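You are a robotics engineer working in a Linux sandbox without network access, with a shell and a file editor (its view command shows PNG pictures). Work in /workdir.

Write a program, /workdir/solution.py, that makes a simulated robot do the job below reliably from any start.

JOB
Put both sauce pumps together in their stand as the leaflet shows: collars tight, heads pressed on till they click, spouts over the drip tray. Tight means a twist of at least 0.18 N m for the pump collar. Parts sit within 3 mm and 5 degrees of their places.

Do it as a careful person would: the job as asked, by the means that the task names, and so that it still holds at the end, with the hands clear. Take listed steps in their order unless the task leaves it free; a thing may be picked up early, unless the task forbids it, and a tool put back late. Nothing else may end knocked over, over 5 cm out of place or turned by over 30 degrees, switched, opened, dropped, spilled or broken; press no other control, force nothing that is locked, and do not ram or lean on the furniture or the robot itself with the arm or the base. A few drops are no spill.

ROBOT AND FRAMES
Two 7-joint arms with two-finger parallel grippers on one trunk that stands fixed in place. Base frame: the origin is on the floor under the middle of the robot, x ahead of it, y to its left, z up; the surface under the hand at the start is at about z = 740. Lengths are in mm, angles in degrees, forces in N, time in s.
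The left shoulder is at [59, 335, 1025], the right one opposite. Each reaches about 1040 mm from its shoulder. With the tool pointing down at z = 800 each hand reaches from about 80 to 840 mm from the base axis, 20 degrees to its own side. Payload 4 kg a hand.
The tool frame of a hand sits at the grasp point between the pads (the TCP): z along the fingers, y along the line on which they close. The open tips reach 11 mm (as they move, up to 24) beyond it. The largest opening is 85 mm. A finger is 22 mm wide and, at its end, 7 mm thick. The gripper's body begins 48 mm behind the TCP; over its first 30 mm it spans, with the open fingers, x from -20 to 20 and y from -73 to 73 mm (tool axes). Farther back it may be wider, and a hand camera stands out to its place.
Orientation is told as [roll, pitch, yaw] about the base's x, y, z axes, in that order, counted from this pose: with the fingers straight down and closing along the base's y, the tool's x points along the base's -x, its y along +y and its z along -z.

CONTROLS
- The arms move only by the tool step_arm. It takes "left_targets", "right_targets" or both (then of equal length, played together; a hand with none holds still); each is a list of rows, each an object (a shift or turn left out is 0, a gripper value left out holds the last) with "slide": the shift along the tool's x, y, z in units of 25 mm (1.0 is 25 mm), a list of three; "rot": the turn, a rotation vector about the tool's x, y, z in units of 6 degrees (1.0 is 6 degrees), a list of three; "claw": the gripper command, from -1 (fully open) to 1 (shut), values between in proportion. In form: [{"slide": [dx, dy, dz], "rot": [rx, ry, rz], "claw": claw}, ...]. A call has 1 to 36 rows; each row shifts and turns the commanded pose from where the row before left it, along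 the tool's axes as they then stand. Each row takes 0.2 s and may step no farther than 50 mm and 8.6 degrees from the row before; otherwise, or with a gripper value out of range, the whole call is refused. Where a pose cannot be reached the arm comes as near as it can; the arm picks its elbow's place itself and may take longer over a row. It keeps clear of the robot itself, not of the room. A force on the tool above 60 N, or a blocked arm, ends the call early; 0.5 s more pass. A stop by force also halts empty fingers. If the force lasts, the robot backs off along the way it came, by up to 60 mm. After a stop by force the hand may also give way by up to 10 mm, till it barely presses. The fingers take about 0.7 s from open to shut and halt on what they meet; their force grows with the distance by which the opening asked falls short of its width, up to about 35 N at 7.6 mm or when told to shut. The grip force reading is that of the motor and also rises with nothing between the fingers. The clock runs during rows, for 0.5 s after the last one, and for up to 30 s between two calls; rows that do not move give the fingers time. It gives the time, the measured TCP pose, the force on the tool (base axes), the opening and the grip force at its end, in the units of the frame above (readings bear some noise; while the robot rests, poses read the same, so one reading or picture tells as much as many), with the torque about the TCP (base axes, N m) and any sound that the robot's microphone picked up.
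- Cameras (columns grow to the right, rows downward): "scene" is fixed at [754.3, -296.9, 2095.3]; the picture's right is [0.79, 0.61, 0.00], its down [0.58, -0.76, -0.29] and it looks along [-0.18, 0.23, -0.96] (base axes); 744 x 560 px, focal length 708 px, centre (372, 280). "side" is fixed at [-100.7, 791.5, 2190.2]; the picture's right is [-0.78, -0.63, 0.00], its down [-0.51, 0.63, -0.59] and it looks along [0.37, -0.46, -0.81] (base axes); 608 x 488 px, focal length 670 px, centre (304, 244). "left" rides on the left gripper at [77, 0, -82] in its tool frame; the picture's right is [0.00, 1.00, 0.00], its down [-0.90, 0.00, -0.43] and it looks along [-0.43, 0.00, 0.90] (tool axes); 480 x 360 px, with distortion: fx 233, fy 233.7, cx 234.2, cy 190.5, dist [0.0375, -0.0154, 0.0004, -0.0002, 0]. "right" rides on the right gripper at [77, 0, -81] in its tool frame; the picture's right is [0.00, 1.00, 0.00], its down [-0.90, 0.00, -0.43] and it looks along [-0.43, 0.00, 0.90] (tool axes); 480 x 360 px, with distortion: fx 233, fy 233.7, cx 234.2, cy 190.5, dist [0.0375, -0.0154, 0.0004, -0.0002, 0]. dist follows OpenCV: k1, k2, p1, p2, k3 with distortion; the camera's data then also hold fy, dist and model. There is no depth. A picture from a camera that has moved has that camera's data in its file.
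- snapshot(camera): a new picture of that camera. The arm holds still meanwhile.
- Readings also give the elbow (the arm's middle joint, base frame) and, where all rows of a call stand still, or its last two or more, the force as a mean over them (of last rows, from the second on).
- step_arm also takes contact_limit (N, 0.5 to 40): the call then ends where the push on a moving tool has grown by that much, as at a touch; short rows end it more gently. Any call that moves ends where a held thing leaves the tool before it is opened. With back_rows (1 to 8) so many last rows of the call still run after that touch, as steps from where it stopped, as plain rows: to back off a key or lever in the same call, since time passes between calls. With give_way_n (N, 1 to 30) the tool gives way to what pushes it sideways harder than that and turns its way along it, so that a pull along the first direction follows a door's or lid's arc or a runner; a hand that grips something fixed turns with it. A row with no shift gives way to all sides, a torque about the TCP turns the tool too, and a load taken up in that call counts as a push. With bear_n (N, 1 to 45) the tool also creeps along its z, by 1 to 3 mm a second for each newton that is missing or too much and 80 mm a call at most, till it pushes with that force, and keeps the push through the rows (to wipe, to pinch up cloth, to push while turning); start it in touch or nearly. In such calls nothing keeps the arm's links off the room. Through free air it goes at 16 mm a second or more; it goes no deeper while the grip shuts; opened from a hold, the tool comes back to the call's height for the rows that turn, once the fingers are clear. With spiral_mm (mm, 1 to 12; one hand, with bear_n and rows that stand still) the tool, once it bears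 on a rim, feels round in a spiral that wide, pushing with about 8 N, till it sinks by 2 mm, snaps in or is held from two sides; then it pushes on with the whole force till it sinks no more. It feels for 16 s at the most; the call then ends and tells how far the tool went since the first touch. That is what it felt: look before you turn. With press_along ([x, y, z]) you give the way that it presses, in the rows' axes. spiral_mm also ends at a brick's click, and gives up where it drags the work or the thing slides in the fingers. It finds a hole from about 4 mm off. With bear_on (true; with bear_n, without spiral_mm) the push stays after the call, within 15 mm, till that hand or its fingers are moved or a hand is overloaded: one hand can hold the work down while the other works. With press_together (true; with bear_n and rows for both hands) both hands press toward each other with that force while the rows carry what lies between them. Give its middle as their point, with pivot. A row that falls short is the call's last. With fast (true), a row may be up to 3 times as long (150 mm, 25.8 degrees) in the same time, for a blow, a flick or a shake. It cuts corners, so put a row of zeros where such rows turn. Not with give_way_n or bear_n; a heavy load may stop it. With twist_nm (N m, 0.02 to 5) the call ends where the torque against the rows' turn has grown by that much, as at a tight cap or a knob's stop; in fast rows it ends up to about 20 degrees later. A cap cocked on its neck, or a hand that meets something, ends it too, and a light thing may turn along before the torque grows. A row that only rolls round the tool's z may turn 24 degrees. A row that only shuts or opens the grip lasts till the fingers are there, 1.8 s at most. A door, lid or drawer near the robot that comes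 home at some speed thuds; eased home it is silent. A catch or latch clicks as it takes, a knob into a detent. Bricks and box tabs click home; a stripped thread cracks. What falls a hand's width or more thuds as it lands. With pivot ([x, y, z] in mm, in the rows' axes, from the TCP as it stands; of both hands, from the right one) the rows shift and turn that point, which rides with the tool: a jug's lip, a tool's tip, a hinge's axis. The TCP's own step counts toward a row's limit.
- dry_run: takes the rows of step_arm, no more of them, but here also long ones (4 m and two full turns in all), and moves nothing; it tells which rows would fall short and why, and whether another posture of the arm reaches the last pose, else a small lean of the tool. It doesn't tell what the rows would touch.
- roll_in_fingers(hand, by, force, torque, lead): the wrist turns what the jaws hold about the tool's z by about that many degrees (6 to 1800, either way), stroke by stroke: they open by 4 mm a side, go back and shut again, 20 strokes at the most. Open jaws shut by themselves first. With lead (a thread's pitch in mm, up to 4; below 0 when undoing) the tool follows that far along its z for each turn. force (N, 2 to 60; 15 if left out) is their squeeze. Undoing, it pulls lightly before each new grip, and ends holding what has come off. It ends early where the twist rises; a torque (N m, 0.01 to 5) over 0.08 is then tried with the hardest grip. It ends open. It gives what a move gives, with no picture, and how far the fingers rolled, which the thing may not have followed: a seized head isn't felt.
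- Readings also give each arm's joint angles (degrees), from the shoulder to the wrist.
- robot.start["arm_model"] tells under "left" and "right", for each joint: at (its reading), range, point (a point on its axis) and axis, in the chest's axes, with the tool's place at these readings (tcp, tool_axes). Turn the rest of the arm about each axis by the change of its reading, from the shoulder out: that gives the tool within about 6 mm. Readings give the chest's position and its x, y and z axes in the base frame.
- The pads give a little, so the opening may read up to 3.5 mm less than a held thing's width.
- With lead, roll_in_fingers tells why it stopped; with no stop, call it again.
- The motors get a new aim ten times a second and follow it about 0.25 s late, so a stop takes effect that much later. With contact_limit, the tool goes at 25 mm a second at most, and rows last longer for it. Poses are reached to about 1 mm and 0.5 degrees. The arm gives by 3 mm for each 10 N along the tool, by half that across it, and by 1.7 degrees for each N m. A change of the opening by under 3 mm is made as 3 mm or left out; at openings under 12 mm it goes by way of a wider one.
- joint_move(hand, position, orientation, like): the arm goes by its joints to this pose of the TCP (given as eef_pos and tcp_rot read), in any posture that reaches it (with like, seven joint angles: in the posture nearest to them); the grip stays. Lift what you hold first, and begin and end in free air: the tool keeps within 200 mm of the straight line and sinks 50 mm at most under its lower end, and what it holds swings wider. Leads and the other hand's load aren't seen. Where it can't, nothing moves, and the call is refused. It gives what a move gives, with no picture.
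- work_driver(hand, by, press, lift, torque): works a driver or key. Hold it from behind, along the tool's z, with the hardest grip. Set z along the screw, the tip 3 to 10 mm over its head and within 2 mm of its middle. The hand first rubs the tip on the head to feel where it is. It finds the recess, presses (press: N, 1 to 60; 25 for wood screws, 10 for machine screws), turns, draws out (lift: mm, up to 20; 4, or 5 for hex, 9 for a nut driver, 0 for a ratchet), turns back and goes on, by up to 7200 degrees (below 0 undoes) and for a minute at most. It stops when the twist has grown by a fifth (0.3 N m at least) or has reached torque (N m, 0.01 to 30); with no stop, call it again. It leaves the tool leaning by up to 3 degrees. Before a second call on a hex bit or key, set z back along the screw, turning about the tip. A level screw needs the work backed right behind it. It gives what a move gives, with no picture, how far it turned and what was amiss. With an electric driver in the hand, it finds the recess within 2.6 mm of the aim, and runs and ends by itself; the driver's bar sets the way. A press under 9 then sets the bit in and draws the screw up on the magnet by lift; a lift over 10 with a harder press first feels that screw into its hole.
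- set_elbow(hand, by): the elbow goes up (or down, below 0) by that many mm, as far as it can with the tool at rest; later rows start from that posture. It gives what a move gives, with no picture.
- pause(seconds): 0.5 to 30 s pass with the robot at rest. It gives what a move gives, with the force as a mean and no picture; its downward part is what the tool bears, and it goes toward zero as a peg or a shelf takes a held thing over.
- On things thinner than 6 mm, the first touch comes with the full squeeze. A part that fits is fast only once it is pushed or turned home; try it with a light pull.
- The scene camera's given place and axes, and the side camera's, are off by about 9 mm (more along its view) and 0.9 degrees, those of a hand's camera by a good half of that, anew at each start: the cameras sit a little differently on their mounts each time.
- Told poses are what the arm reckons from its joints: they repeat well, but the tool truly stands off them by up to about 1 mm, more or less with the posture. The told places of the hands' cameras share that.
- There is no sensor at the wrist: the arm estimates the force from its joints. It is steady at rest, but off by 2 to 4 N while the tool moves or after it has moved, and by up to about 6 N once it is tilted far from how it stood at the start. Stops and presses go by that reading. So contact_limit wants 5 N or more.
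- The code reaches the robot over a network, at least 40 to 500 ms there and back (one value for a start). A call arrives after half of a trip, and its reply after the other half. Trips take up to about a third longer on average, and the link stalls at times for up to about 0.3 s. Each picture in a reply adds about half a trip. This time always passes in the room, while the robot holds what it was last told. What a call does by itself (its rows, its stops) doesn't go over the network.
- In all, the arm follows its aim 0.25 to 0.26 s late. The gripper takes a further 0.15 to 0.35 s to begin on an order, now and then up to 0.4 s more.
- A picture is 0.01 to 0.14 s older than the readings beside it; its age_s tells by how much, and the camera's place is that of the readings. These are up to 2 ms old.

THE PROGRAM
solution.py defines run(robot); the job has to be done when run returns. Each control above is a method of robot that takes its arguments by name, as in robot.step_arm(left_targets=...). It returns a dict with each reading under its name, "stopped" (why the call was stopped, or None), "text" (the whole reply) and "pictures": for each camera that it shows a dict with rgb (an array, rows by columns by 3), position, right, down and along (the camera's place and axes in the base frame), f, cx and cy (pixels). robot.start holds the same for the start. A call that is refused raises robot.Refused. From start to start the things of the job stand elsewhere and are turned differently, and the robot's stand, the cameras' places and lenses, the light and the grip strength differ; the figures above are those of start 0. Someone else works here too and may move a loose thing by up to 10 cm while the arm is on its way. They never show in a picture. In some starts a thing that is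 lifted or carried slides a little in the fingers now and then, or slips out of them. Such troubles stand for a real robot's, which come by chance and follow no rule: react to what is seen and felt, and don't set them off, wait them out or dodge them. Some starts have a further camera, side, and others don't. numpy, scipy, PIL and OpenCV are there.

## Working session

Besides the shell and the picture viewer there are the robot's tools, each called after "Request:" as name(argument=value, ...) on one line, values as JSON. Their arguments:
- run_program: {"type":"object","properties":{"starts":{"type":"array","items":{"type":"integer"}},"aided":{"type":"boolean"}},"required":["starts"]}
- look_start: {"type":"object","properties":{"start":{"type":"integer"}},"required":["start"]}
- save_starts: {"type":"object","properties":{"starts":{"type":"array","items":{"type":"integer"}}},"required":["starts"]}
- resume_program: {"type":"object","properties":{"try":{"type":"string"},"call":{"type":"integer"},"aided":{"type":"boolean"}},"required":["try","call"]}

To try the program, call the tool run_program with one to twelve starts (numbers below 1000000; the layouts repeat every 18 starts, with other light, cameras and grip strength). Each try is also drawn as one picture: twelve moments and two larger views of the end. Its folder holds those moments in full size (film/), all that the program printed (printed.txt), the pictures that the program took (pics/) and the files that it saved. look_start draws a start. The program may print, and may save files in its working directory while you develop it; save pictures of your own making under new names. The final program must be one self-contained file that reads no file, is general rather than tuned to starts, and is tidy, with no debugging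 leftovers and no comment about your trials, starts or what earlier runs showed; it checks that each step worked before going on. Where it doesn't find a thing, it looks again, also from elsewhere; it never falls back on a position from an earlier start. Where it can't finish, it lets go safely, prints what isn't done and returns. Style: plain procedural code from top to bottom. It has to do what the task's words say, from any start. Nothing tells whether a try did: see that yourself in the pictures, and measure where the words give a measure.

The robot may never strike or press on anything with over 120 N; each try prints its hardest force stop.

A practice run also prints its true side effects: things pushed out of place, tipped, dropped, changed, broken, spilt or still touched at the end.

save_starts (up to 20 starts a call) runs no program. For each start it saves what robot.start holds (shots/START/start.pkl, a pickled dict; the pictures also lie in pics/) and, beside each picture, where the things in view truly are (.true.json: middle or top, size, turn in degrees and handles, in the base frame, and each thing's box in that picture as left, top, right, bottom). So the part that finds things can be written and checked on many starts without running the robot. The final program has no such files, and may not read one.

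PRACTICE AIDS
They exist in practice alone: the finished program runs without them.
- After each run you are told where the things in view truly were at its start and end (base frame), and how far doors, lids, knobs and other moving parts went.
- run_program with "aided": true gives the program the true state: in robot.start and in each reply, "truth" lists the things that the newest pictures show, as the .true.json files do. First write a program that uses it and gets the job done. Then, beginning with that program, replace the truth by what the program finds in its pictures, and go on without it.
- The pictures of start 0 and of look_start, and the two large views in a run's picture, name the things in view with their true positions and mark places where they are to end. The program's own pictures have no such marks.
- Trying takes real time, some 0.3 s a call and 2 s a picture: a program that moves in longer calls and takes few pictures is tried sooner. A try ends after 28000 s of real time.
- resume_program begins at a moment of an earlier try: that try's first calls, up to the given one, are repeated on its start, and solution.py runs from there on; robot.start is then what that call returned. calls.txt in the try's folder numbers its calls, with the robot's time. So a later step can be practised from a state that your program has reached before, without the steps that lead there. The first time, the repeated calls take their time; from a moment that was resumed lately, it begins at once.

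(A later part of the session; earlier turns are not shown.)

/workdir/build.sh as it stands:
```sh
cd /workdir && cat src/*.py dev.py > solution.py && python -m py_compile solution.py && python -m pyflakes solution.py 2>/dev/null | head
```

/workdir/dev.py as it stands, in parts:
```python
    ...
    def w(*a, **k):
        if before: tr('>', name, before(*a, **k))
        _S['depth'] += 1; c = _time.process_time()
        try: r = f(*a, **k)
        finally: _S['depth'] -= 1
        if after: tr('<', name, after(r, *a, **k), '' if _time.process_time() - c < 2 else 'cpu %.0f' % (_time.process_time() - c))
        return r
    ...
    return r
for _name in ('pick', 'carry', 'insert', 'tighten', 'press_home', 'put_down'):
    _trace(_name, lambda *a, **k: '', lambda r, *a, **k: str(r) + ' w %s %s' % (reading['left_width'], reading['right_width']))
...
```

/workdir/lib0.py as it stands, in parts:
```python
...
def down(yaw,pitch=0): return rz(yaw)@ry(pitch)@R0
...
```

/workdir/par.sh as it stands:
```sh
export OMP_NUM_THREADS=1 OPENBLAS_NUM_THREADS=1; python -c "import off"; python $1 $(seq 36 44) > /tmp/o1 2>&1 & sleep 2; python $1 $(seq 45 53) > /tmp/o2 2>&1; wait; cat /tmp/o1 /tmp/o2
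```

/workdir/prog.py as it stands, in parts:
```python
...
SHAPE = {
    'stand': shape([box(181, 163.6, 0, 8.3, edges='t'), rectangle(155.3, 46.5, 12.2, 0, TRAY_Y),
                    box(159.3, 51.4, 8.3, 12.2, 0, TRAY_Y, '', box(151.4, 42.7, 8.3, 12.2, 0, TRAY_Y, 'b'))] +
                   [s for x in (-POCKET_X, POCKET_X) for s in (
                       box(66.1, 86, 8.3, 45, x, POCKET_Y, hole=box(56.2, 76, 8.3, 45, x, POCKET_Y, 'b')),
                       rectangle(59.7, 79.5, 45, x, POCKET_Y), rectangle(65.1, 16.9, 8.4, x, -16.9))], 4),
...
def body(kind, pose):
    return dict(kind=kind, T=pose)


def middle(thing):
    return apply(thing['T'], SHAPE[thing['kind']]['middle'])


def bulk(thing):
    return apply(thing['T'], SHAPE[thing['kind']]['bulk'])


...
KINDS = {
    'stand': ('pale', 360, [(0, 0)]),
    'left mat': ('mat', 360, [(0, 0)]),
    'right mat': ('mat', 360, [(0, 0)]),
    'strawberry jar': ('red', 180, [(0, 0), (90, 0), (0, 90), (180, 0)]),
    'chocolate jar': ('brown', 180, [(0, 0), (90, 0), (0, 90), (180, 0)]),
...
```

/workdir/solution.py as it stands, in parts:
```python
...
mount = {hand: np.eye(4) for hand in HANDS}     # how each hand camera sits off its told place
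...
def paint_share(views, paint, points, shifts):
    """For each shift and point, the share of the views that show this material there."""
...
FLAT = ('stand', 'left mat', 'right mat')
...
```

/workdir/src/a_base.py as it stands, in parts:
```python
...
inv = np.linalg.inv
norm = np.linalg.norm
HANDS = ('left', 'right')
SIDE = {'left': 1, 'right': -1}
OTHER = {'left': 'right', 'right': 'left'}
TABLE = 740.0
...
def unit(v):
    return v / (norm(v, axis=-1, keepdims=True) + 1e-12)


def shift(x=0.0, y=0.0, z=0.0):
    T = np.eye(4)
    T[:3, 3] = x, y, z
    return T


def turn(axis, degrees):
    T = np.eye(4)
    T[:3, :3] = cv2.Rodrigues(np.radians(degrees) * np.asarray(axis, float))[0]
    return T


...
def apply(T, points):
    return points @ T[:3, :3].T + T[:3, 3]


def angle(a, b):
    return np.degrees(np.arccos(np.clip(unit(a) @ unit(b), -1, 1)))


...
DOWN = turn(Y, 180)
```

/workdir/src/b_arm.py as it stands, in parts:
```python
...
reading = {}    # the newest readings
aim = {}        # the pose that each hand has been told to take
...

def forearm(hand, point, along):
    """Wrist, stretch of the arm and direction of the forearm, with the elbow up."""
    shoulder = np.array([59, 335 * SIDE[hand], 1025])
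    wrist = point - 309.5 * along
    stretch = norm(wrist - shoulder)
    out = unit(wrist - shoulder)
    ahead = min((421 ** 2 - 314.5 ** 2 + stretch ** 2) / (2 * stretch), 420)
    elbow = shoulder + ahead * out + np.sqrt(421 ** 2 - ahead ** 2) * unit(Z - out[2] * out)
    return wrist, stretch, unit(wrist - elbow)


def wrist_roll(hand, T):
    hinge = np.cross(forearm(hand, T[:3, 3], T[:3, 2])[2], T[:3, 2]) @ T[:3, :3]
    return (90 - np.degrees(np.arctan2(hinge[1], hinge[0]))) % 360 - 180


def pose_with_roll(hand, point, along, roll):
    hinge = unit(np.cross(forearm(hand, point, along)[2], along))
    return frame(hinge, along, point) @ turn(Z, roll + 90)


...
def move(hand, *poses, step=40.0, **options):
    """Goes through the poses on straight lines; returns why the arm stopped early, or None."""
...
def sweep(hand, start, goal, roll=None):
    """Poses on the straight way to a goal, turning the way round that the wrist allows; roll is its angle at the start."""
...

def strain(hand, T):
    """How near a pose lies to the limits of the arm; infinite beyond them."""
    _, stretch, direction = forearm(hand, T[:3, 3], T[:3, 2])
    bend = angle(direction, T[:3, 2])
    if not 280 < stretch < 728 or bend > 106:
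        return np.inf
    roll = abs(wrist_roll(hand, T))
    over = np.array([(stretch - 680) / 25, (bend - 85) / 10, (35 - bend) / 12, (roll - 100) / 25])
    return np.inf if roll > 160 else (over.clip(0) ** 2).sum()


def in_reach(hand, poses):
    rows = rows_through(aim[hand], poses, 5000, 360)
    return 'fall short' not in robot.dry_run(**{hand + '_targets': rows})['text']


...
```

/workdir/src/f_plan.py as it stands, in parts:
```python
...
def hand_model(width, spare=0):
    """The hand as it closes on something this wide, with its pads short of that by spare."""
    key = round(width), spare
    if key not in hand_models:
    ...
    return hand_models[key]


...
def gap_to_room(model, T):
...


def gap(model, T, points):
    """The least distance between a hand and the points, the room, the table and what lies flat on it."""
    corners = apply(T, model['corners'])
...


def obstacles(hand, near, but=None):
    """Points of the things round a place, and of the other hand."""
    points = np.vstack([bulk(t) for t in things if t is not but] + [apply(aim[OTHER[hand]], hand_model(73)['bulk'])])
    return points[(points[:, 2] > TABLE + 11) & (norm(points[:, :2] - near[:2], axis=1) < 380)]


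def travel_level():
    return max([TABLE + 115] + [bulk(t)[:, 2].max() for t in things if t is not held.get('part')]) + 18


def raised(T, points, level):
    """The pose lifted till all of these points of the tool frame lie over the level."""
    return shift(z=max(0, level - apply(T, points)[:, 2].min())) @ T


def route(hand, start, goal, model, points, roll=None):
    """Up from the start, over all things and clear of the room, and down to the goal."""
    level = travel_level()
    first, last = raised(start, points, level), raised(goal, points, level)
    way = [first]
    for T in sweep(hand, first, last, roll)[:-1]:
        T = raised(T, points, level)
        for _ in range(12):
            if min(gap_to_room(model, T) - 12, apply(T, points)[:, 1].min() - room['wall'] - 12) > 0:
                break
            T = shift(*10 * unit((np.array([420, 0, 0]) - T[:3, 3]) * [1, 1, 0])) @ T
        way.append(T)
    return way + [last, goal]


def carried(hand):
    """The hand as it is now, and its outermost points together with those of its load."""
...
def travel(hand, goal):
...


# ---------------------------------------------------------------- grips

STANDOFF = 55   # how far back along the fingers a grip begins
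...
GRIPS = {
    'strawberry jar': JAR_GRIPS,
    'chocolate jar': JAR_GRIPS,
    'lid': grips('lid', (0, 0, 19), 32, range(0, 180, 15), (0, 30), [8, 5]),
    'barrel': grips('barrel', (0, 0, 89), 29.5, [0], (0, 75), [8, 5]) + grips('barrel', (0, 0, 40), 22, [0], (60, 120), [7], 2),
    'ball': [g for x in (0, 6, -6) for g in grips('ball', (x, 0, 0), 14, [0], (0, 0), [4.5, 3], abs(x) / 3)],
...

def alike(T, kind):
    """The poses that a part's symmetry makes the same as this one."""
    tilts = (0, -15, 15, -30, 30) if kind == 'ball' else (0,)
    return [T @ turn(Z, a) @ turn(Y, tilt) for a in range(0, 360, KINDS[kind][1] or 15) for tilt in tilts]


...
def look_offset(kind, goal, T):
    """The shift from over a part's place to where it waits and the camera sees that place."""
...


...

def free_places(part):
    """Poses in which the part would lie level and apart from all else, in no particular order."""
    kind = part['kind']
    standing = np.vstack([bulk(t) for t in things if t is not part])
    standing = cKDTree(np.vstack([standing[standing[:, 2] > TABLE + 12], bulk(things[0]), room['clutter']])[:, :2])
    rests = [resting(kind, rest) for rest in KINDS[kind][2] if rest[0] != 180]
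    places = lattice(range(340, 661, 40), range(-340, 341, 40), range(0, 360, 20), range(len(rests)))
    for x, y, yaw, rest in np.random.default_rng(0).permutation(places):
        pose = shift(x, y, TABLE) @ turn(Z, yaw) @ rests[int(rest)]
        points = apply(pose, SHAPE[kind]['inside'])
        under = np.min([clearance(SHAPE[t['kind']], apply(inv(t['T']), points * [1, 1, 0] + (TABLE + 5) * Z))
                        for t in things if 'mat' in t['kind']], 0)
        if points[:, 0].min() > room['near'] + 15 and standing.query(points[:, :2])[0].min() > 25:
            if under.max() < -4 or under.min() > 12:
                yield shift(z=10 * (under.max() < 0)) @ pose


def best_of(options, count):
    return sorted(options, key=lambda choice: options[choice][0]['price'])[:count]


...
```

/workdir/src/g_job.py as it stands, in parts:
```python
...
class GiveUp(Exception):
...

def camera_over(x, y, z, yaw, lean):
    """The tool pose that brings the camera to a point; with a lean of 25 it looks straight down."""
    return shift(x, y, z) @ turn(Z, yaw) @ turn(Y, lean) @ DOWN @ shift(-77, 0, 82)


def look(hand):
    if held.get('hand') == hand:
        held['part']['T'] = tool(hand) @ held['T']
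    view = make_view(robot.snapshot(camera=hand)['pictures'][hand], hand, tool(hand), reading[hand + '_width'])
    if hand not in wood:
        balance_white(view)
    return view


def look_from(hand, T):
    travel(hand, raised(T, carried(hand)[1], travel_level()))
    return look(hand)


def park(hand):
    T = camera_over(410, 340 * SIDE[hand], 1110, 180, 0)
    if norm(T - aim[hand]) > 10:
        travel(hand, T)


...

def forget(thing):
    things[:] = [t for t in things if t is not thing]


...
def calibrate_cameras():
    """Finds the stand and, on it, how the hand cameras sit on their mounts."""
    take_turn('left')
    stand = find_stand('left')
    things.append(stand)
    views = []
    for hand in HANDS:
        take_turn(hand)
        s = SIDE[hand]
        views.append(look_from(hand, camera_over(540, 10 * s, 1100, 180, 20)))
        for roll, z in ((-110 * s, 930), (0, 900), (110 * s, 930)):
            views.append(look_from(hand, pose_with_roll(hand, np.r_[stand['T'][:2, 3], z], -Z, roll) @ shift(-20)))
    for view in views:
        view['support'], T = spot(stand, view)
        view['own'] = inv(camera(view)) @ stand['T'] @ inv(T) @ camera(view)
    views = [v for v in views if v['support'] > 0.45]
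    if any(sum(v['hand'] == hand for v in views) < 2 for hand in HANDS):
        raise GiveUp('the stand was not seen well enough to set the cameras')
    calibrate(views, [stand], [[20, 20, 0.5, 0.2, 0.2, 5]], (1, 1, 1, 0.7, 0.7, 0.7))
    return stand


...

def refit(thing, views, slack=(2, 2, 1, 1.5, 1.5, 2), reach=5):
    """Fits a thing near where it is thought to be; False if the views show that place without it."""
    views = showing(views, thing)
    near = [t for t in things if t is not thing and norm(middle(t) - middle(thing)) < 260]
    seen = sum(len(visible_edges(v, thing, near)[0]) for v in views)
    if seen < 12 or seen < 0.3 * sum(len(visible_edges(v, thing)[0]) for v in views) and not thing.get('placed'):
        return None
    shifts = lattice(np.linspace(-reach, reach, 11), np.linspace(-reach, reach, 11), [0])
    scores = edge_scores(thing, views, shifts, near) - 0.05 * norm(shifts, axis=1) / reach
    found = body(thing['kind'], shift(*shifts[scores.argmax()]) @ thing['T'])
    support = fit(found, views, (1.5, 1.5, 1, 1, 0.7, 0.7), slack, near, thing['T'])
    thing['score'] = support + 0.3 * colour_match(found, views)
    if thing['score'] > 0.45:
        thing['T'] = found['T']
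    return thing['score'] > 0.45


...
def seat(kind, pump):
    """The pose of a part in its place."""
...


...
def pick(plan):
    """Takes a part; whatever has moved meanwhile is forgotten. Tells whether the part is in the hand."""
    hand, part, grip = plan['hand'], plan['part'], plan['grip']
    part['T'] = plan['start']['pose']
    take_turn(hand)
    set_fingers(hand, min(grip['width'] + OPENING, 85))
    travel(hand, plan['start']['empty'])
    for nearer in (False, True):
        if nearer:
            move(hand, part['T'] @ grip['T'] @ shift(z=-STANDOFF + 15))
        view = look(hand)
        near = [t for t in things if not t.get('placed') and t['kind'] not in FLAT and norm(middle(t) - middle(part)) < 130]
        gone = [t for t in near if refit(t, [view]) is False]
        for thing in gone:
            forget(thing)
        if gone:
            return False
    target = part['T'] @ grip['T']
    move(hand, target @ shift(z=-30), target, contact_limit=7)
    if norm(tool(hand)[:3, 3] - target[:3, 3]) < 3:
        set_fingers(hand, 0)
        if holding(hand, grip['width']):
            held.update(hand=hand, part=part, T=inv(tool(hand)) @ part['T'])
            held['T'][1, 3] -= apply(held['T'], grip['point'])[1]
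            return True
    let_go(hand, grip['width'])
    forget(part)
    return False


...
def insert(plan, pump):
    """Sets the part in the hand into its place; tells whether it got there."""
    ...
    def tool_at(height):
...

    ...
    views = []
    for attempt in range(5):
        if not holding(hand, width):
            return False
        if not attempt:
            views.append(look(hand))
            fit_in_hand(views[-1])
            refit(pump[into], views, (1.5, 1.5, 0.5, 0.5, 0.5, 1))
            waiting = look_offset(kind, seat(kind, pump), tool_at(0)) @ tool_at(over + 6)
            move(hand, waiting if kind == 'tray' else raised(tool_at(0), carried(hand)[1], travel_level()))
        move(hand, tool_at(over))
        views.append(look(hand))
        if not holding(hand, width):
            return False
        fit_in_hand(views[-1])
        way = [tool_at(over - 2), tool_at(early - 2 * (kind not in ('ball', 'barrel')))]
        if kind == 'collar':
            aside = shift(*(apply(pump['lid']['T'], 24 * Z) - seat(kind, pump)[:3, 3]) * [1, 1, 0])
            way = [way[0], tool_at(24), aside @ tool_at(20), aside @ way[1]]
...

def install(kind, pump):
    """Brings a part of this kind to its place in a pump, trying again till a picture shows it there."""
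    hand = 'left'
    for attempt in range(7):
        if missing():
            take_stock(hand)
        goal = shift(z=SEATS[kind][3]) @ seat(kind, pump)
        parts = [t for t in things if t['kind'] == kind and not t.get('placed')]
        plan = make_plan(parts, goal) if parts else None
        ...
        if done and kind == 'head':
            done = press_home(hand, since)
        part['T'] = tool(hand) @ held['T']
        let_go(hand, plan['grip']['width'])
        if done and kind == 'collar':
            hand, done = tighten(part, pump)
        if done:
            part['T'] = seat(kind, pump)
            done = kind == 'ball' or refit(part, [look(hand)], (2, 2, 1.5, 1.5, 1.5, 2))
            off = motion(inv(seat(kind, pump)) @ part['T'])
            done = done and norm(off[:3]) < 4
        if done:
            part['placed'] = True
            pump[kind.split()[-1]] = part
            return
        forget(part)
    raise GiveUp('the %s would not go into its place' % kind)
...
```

View /workdir/v/a.png

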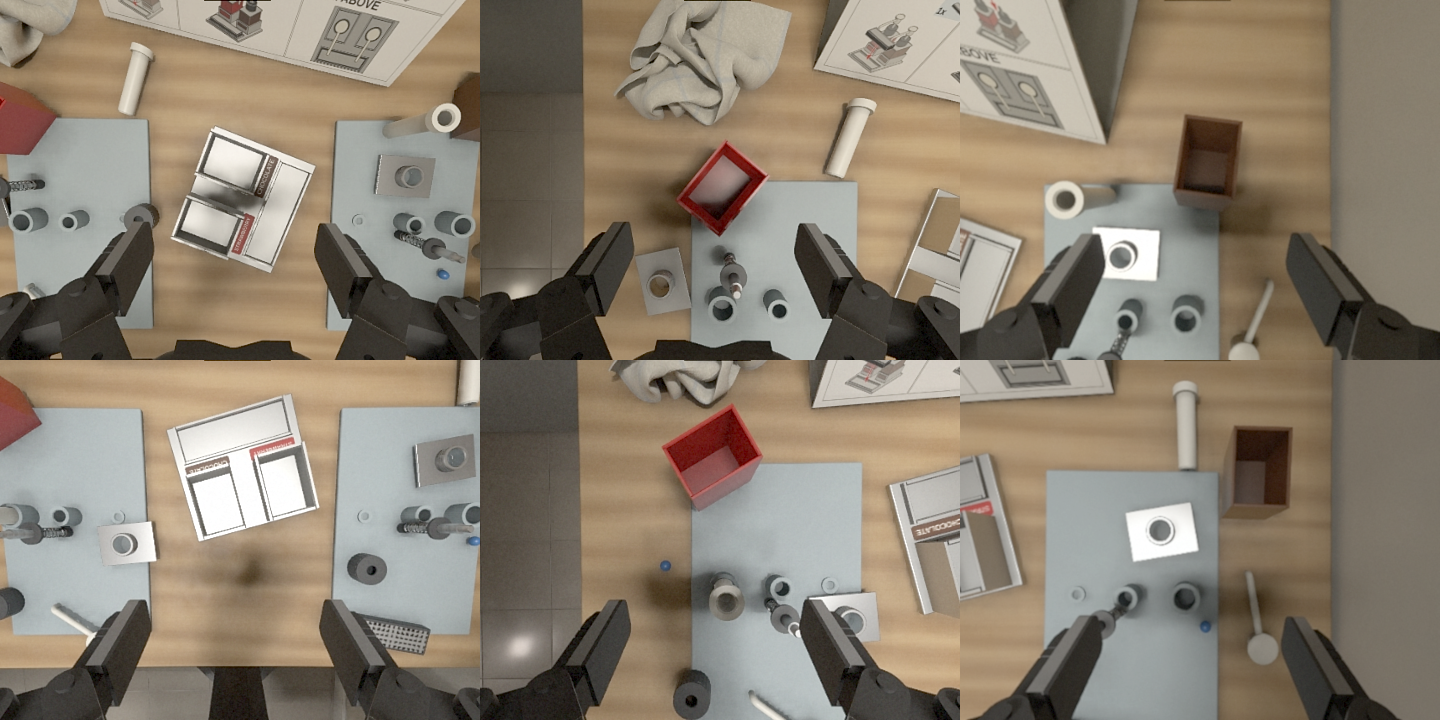

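```bash
cd /workdir && python - <<'E'
s=open('src/b_arm.py').read()
a=s.index('def forearm'); b=s.index('def pose_with_roll')
s=s[:a]+'''def forearm(hand, point, along):
    """Wrist, stretch of the arm and direction of the forearm, with the elbow up."""
    shoulder = np.array([59, 335 * SIDE[hand], 1025])
    wrist = point - 309.5 * along
    stretch = norm(wrist - shoulder, axis=-1, keepdims=True)
    out = (wrist - shoulder) / stretch
    ahead = np.minimum((421 ** 2 - 314.5 ** 2 + stretch ** 2) / (2 * stretch), 420)
    elbow = shoulder + ahead * out + np.sqrt(421 ** 2 - ahead ** 2) * unit(Z - out[..., 2:] * out)
    return wrist, stretch[..., 0], unit(wrist - elbow)


def wrist_roll(hand, T):
    direction = forearm(hand, T[..., :3, 3], T[..., :3, 2])[2]
    x, y = (direction * T[..., :3, 0]).sum(-1), (direction * T[..., :3, 1]).sum(-1)
    return (90 - np.degrees(np.arctan2(-x, y))) % 360 - 180


'''+s[b:]
a=s.index('def strain'); b=s.index('def in_reach')
s=s[:a]+'''def strain(hand, T):
    """How near each of the poses lies to the limits of the arm; infinite beyond them."""
    _, stretch, direction = forearm(hand, T[..., :3, 3], T[..., :3, 2])
    bend, roll = angle(direction, T[..., :3, 2]), abs(wrist_roll(hand, T))
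    over = np.array([(stretch - 680) / 25, (bend - 85) / 10, (35 - bend) / 12, (roll - 100) / 25])
    within = (280 < stretch) & (stretch < 728) & (bend < 106) & (roll < 160)
    return np.where(within, (over.clip(0) ** 2).sum(0) + roll / 200, np.inf)


'''+s[b:]
open('src/b_arm.py','w').write(s)
s=open('src/a_base.py').read()
s=s.replace("np.clip(unit(a) @ unit(b), -1, 1)","np.clip((unit(a) * unit(b)).sum(-1), -1, 1)")
open('src/a_base.py','w').write(s)

s=open('src/f_plan.py').read()
a=s.index('def obstacles'); b=s.index('def travel_level')
s=s[:a]+'''def obstacles(near, but=None):
    """Points of the things round a place."""
    points = np.vstack([bulk(t) for t in things if t is not but])
    return points[(points[:, 2] > TABLE + 11) & (norm(points[:, :2] - near[:2], axis=1) < 380)]


'''+s[b:]
a=s.index('def raised'); b=s.index('def route')
s=s[:a]+'''def raised(T, points, level):
    """Each pose lifted till all of these points of the tool frame lie over the level."""
    T = T.copy()
    T[..., 2, 3] = np.maximum(T[..., 2, 3], level - (T[..., 2, :3] @ points.T).min(-1))
    return T


'''+s[b:]
a=s.index('# ---------------------------------------------------------------- grips')
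s=s[:a]+'''def camera_over(x, y, z, yaw, lean):
    """The tool pose that brings the camera to a point; with a lean of 25 it looks straight down."""
    return shift(x, y, z) @ turn(Z, yaw) @ turn(Y, lean) @ DOWN @ shift(-77, 0, 82)


def park(hand):
    T = camera_over(410, 340 * SIDE[hand], 1110, 180, 0)
    if norm(T - aim[hand]) > 10:
        travel(hand, T)


def take_turn(hand):
    """Clears the table for this hand."""
    park(OTHER[hand])


'''+s[a:]
a=s.index('def alike')
s=s[:a]+'''def symmetries(kind):
    """The turns that leave a part as it is."""
    tilts = (0, -15, 15, -30, 30) if kind == 'ball' else (0,)
    return np.array([turn(Z, a) @ turn(Y, tilt) for a in range(0, 360, KINDS[kind][1] or 15) for tilt in tilts])


def holds(part, pose, choices, seated=False):
    """For each choice of hand and grip, the ways to hold the part at this pose, on the table or in its place.

    Each way has the tool's pose, the poses in which the hand comes and goes over all things, empty and loaded,
    and the poses close to things that it passes. They are sorted by their strain.
    """
    found, level, kind = {}, travel_level(), part['kind']
    turns, centre = symmetries(kind), middle(body(kind, pose))
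    points = obstacles(centre, part)
    for hand, number in choices:
        grip = GRIPS[kind][number]
        model = hand_model(grip['width'])
        load = np.vstack([model['corners'], apply(inv(grip['T']), SHAPE[kind]['corners'])])
        T = pose @ turns @ grip['T']
        back, waiting = T @ shift(z=-STANDOFF), T.copy()
        close = [T, shift(z=45) @ T]
        if seated:
            waiting[:, :3, 3] -= 45 * pose[:3, 1] if kind == 'tray' else 40 * unit(T[:, :3, 0] * [1, 1, 0])
            close = [T] + [shift(z=z) @ P for P in (back, waiting) for z in (15, 60, 105) if kind == 'tray']
        clear = [raised(back, model['corners'], level), raised(waiting, load, level), raised(T, load, level)]
        cost = strain(hand, np.array([T] + clear)).max(0) + 2 * (1 + T[:, 2, 2]) + grip['price'] / 2
        cost[T[:, 2, 2] > (0.1 if seated else -0.4)] = np.inf
        ways = [dict(strain=cost[i], pose=pose @ turns[i], symmetry=turns[i], tool=T[i], empty=clear[0][i], loaded=clear[1][i],
                     close=[P[i] for P in close], clear=[P[i] for P in clear], model=model, points=points)
                for i in np.argsort(cost) if cost[i] < np.inf]
        if ways:
            found[hand, number] = ways
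    return found


def crowding(way):
    """The price of how near the hand comes to things on this way."""
    least = 25
    for T in way['close']:
        least = min(least, gap(way['model'], T, way['points']))
        if least < 0.5:
            return np.inf
    least = min([least] + [gap_to_room(way['model'], T) - 4 for T in way['clear']])
    return 12 * np.exp(-least / 3) if least >= 0.5 else np.inf


def cheapest(ways):
    best = dict(price=np.inf)
    for way in ways:
        if way['strain'] >= best['price'] - 0.3:
            break
        if 'price' not in way:
            way['price'] = way['strain'] + crowding(way)
        best = min(best, way, key=lambda w: w['price'])
    return best


def joined(part, starts, ends, count):
    """The cheapest plans that take a part from one pose to another with one grip."""
    plans = []
    for least, choice in sorted((starts[c][0]['strain'] + ends[c][0]['strain'], c) for c in starts if c in ends):
        if len(plans) >= count and least >= plans[count - 1]['price']:
            break
        start = cheapest(starts[choice])
        end = cheapest(ends[choice]) if start['price'] < np.inf else start
        if end['price'] < np.inf:
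            plans.append(dict(price=start['price'] + end['price'], hand=choice[0], part=part,
                              grip=GRIPS[part['kind']][choice[1]], start=start, end=end))
            plans.sort(key=lambda plan: plan['price'])
    return plans


def feasible(plan):
    """Asks the robot whether the arm can go the whole way of a plan."""
    hand, a, b = plan['hand'], plan['start'], plan['end']
    take_turn(hand)
    there = sweep(hand, aim[hand], a['empty'], SIDE[hand] * reading[hand + '_joint angles'][6])
    across = sweep(hand, a['loaded'], b['loaded'])
    return in_reach(hand, there[::1 + len(there) // 12] + [a['empty'], a['tool'], a['loaded']] +
                    across[::1 + len(across) // 12] + [b['loaded'], b['tool'], b['empty']])


'''+s[s.index('def free_places'):s.index('def best_of')]+'''def detours(part, starts, ends):
    """Plans that lay a part down where it can be taken anew for the goal."""
    starts, ends = ({c: ways for c, ways in options.items() if cheapest(ways)['price'] < np.inf} for options in (starts, ends))
    plans = []
    for pose in itertools.islice(free_places(part), 400 * bool(starts and ends)):
        second = joined(part, holds(part, pose, ends), ends, 1)
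        first = joined(part, starts, holds(part, pose, starts), 1) if second else []
        plans += [dict(plan, price=plan['price'] + second[0]['price'], detour=True) for plan in first[:1]]
        if len(plans) > 20:
            break
    return plans


def make_plan(parts, goal):
    """The best way to bring one of the parts to the goal, or else to where it can be taken anew for that."""
    choices = list(itertools.product(HANDS, range(len(GRIPS[parts[0]['kind']]))))
    options = [(part, holds(part, part['T'], [c for c in choices if SIDE[c[0]] * middle(part)[1] > -110]),
                holds(part, goal, choices, True)) for part in parts]
    for planner in (lambda *option: joined(*option, 8), detours):
        for plan in sorted([plan for option in options for plan in planner(*option)], key=lambda plan: plan['price']):
            if feasible(plan):
                return plan
    return None
'''
open('src/f_plan.py','w').write(s)

s=open('src/g_job.py').read()
a=s.index('def camera_over'); b=s.index('def look(')
s=s[:a]+s[b:]
a=s.index('def park'); b=s.index('def forget')
s=s[:a]+s[b:]
s=s.replace("""            waiting = look_offset(kind, seat(kind, pump), tool_at(0)) @ tool_at(over + 6)
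            move(hand, waiting if kind == 'tray' else raised(tool_at(0), carried(hand)[1], travel_level()))
""","""            if kind == 'tray':
                move(hand, shift(*-45 * seat(kind, pump)[:3, 1]) @ tool_at(over + 6))
            else:
                move(hand, raised(tool_at(0), carried(hand)[1], travel_level()))
""")
open('src/g_job.py','w').write(s)
E
python - <<'E'
import sys; sys.path.insert(0,'/workdir')
from off import *
T=pose_with_roll('left',np.array([500,100,800.]),unit(np.array([.2,.1,-1])),37); print(wrist_roll('left',T),strain('left',T))
E
bash par.sh t13.py | cut -c1-260
```

```text
37.0 0.1943128412906543
36  strL2/15 choR2/15 lidL3/0 lidR1/0 barR6/15 barL2/0 balL12/0 balR10/0 pluL2/15 pluR2/15 colR5/15 colL3/0 heaL3/15 heaR2/0 traR18/0>>[420.  60.](1s) traR13/45 13
37  strL1/0 choR1/15 lidR1/0 lidL2/0 barR2/0 barL27/90>>[660. 180.](13s) barL16/75 balL10/0 balR12/0 pluL0/0 pluR0/0 colL3/0 colR4/0 heaL2/15 heaR3/0 traR11/45 23
38  strL0/0 choR1/0 lidR1/0 lidL1/0 barL2/0 barR2/0 balR9/0 balL9/0 pluR0/0 pluL0/0 colL3/0 colR3/0 heaR1/0 heaL2/15 traR15/45 13
39  strL1/0 choR1/15 lidL1/0 lidR2/0 barL2/0 barR2/0 balL9/0 balR10/0 pluR0/0 pluL0/0 colR3/0 colL3/0 heaL1/0 heaR2/0 traR10/45 10
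40  strL1/0 choR2/15 lidR1/0 lidL2/0 barL2/0 barR2/0 balR8/0 balL9/0 pluL0/0 pluR0/0 colL3/0 colR4/15 heaR2/0 heaL2/15 traR21/0>>[ 540. -220.](1s) traR14/45 11
41  strL1/0 choR1/0 lidL1/0 lidR1/0 barL2/0 barR2/0 balL8/0 balR9/0 pluR0/0 pluL1/0 colR4/0 colL5/15 heaR2/0 heaL2/0 traR22/15>>[ 340. -260.](2s) traR12/45 13
42  strL1/0 choR0/0 lidL1/0 lidR3/0 barR2/0 barL2/0 balR8/0 balL14/0 pluR0/0 pluL1/0 colL3/0 colR3/0 heaR1/0 heaL2/0 traR14/45 8
43  strL0/0 choR0/0 lidL2/0 lidR2/0 barL2/0 barR2/0 balL10/0 balR10/0 pluR0/0 pluL2/15 colL3/0 colR4/0 heaR2/0 heaL2/15 traR23/15>>[ 380. -260.](1s) traR12/45 10
44  strL0/0 choR1/0 lidR1/0 lidL2/0 barL2/0 barR2/0 balL9/0 balR10/0 pluL0/0 pluR0/0 colL3/0 colR4/0 heaL2/0 heaR2/15 traR22/0>>[340. 180.](2s) traL12/45 13
45  strL3/15 choR0/0 lidR1/0 lidL3/0 barR2/0 barL6/15 balL7/0 balR8/0 pluR0/0 pluL2/15 colL3/0 colR3/0 heaR1/0 heaL4/30 traR10/45 15
46  strL5/15 choR0/0 lidL1/0 lidR2/0 barR2/0 barL2/0 balR8/0 balL8/0 pluR0/0 pluL2/15 colR3/0 colL4/0 heaR2/0 heaL2/15 traR17/45 10
47  strL0/0 choR0/0 lidR1/0 lidL1/0 barR2/0 barL2/0 balR9/0 balL9/0 pluR0/0 pluL0/0 colL3/0 colR4/0 heaR1/0 heaL2/15 traR12/45 11
48  strL1/0 choR1/0 lidR1/0 lidL8/30 barR2/0 barL2/0 balR7/0 balR10/0 pluR0/0 pluL0/0 colL2/0 colR4/0 heaL2/15 heaR2/15 traR20/0>>[340. 260.](1s) traL13/45 14
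49  strL0/0 choR3/15 lidR1/0 lidL2/0 barR2/0 barL2/0 balR10/0 balL10/0 pluR0/0 pluL0/0 colR3/0 colR4/0 heaR1/0 heaL2/15 traR18/0>>[420. 180.](2s) traL12/45 12
50  strL2/15 choR0/0 lidR1/0 lidL1/0 barL5/15 barR26/90>>[420.  20.](6s) barR15/45 balL10/0 balR10/0 pluR0/0 pluL0/0 colR3/0 colL3/0 heaR1/0 heaL1/0 traR17/0>>[420.  60.](1s) traL12/45 16
51  strL0/0 choR2/15 lidR1/0 lidL1/0 barL2/0 barR2/0 balL6/0 balR8/0 pluL0/0 pluR0/0 colL3/0 colR4/0 heaR2/0 heaL2/15 traR12/45 9
52  strL1/0 choR2/15 lidL1/0 lidR4/0 barL2/0 barR2/0 balR9/0 balR11/0 pluR0/0 pluL3/15 colL3/0 colR4/0 heaL2/0 heaR4/30 traR14/45 11
53  strL2/15 choR4/15 lidR1/0 lidL1/0 barR2/0 barL2/0 balL7/0 balR12/0 pluR0/0 pluL0/0 colR2/0 colL5/15 heaR1/0 heaL2/15 traR12/45 12
```

```bash
cd /workdir && python - <<'E'
s=open('src/g_job.py').read()
s=s.replace("""    for nearer in (False, True):
        if nearer:
            move(hand, part['T'] @ grip['T'] @ shift(z=-STANDOFF + 15))
        view = look(hand)
        near = [t for t in things if not t.get('placed') and t['kind'] not in FLAT and norm(middle(t) - middle(part)) < 130]
        gone = [t for t in near if refit(t, [view]) is False]
        for thing in gone:
            forget(thing)
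        if gone:
            return False
""","""    views = []
    for nearer in (False, True):
        if nearer:
            move(hand, part['T'] @ grip['T'] @ shift(z=-STANDOFF + 15))
        views.append(look(hand))
        near = [t for t in things if not t.get('placed') and t['kind'] not in FLAT and norm(middle(t) - middle(part)) < 130]
        gone = [t for t in near if refit(t if t is part else dict(t), views[-1:], but=t) is False]
        for thing in gone:
            forget(thing)
        if gone:
            return False
    refit(part, views, reach=1)
""")
s=s.replace("def refit(thing, views, slack=(2, 2, 1, 1.5, 1.5, 2), reach=5):","def refit(thing, views, slack=(2, 2, 1, 1.5, 1.5, 2), reach=5, but=None):")
s=s.replace("near = [t for t in things if t is not thing and norm(middle(t) - middle(thing)) < 260]","near = [t for t in things if t is not thing and t is not but and norm(middle(t) - middle(thing)) < 260]")
s=s.replace("""def install(kind, pump):""","""def ball_inside(hand, pump):
    \"\"\"Looks down a barrel for the ball's colour.\"\"\"
    T = pose_with_roll(hand, aim[hand][:3, 3], -Z, wrist_roll(hand, aim[hand]))
    eye = apply(T, np.array([77, 0, -82]) + mount[hand][[1, 0, 2], 3] * [-0.9, 1, 0])
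    view = look_from(hand, shift(*(pump['barrel']['T'][:2, 3] - eye[:2])) @ T)
    ball = body('ball', seat('ball', pump))
    return paint_share([view], 'blue', apply(ball['T'], SHAPE['ball']['inside']), np.zeros((1, 3))).mean()


def install(kind, pump):""")
s=s.replace("done = kind == 'ball' or refit(","done = ball_inside(hand, pump) > -1 if kind == 'ball' else refit(")
open('src/g_job.py','w').write(s)
s=open('dev.py').read()
s=s.replace("'press_home', 'put_down')","'press_home', 'put_down', 'ball_inside')")
open('dev.py','w').write(s)
E
./build.sh
cat > tv.sh <<'E'
# usage: tv.sh rundir [from] [to] : condensed trace
sed 's/stopped in row/row/; s/the force on the tool changed by as much as was asked; the */touch /; s/np.float64//g' $1/trace.txt | awk -v a=${2:-0} -v b=${3:-9999} '$1>=a && $1<=b || $1!~/^[0-9]/' | grep -v " > [a-z_]* $\|set_elbow" | cut -c1-210
E
chmod +x tv.sh
```

```text
(no output)
```

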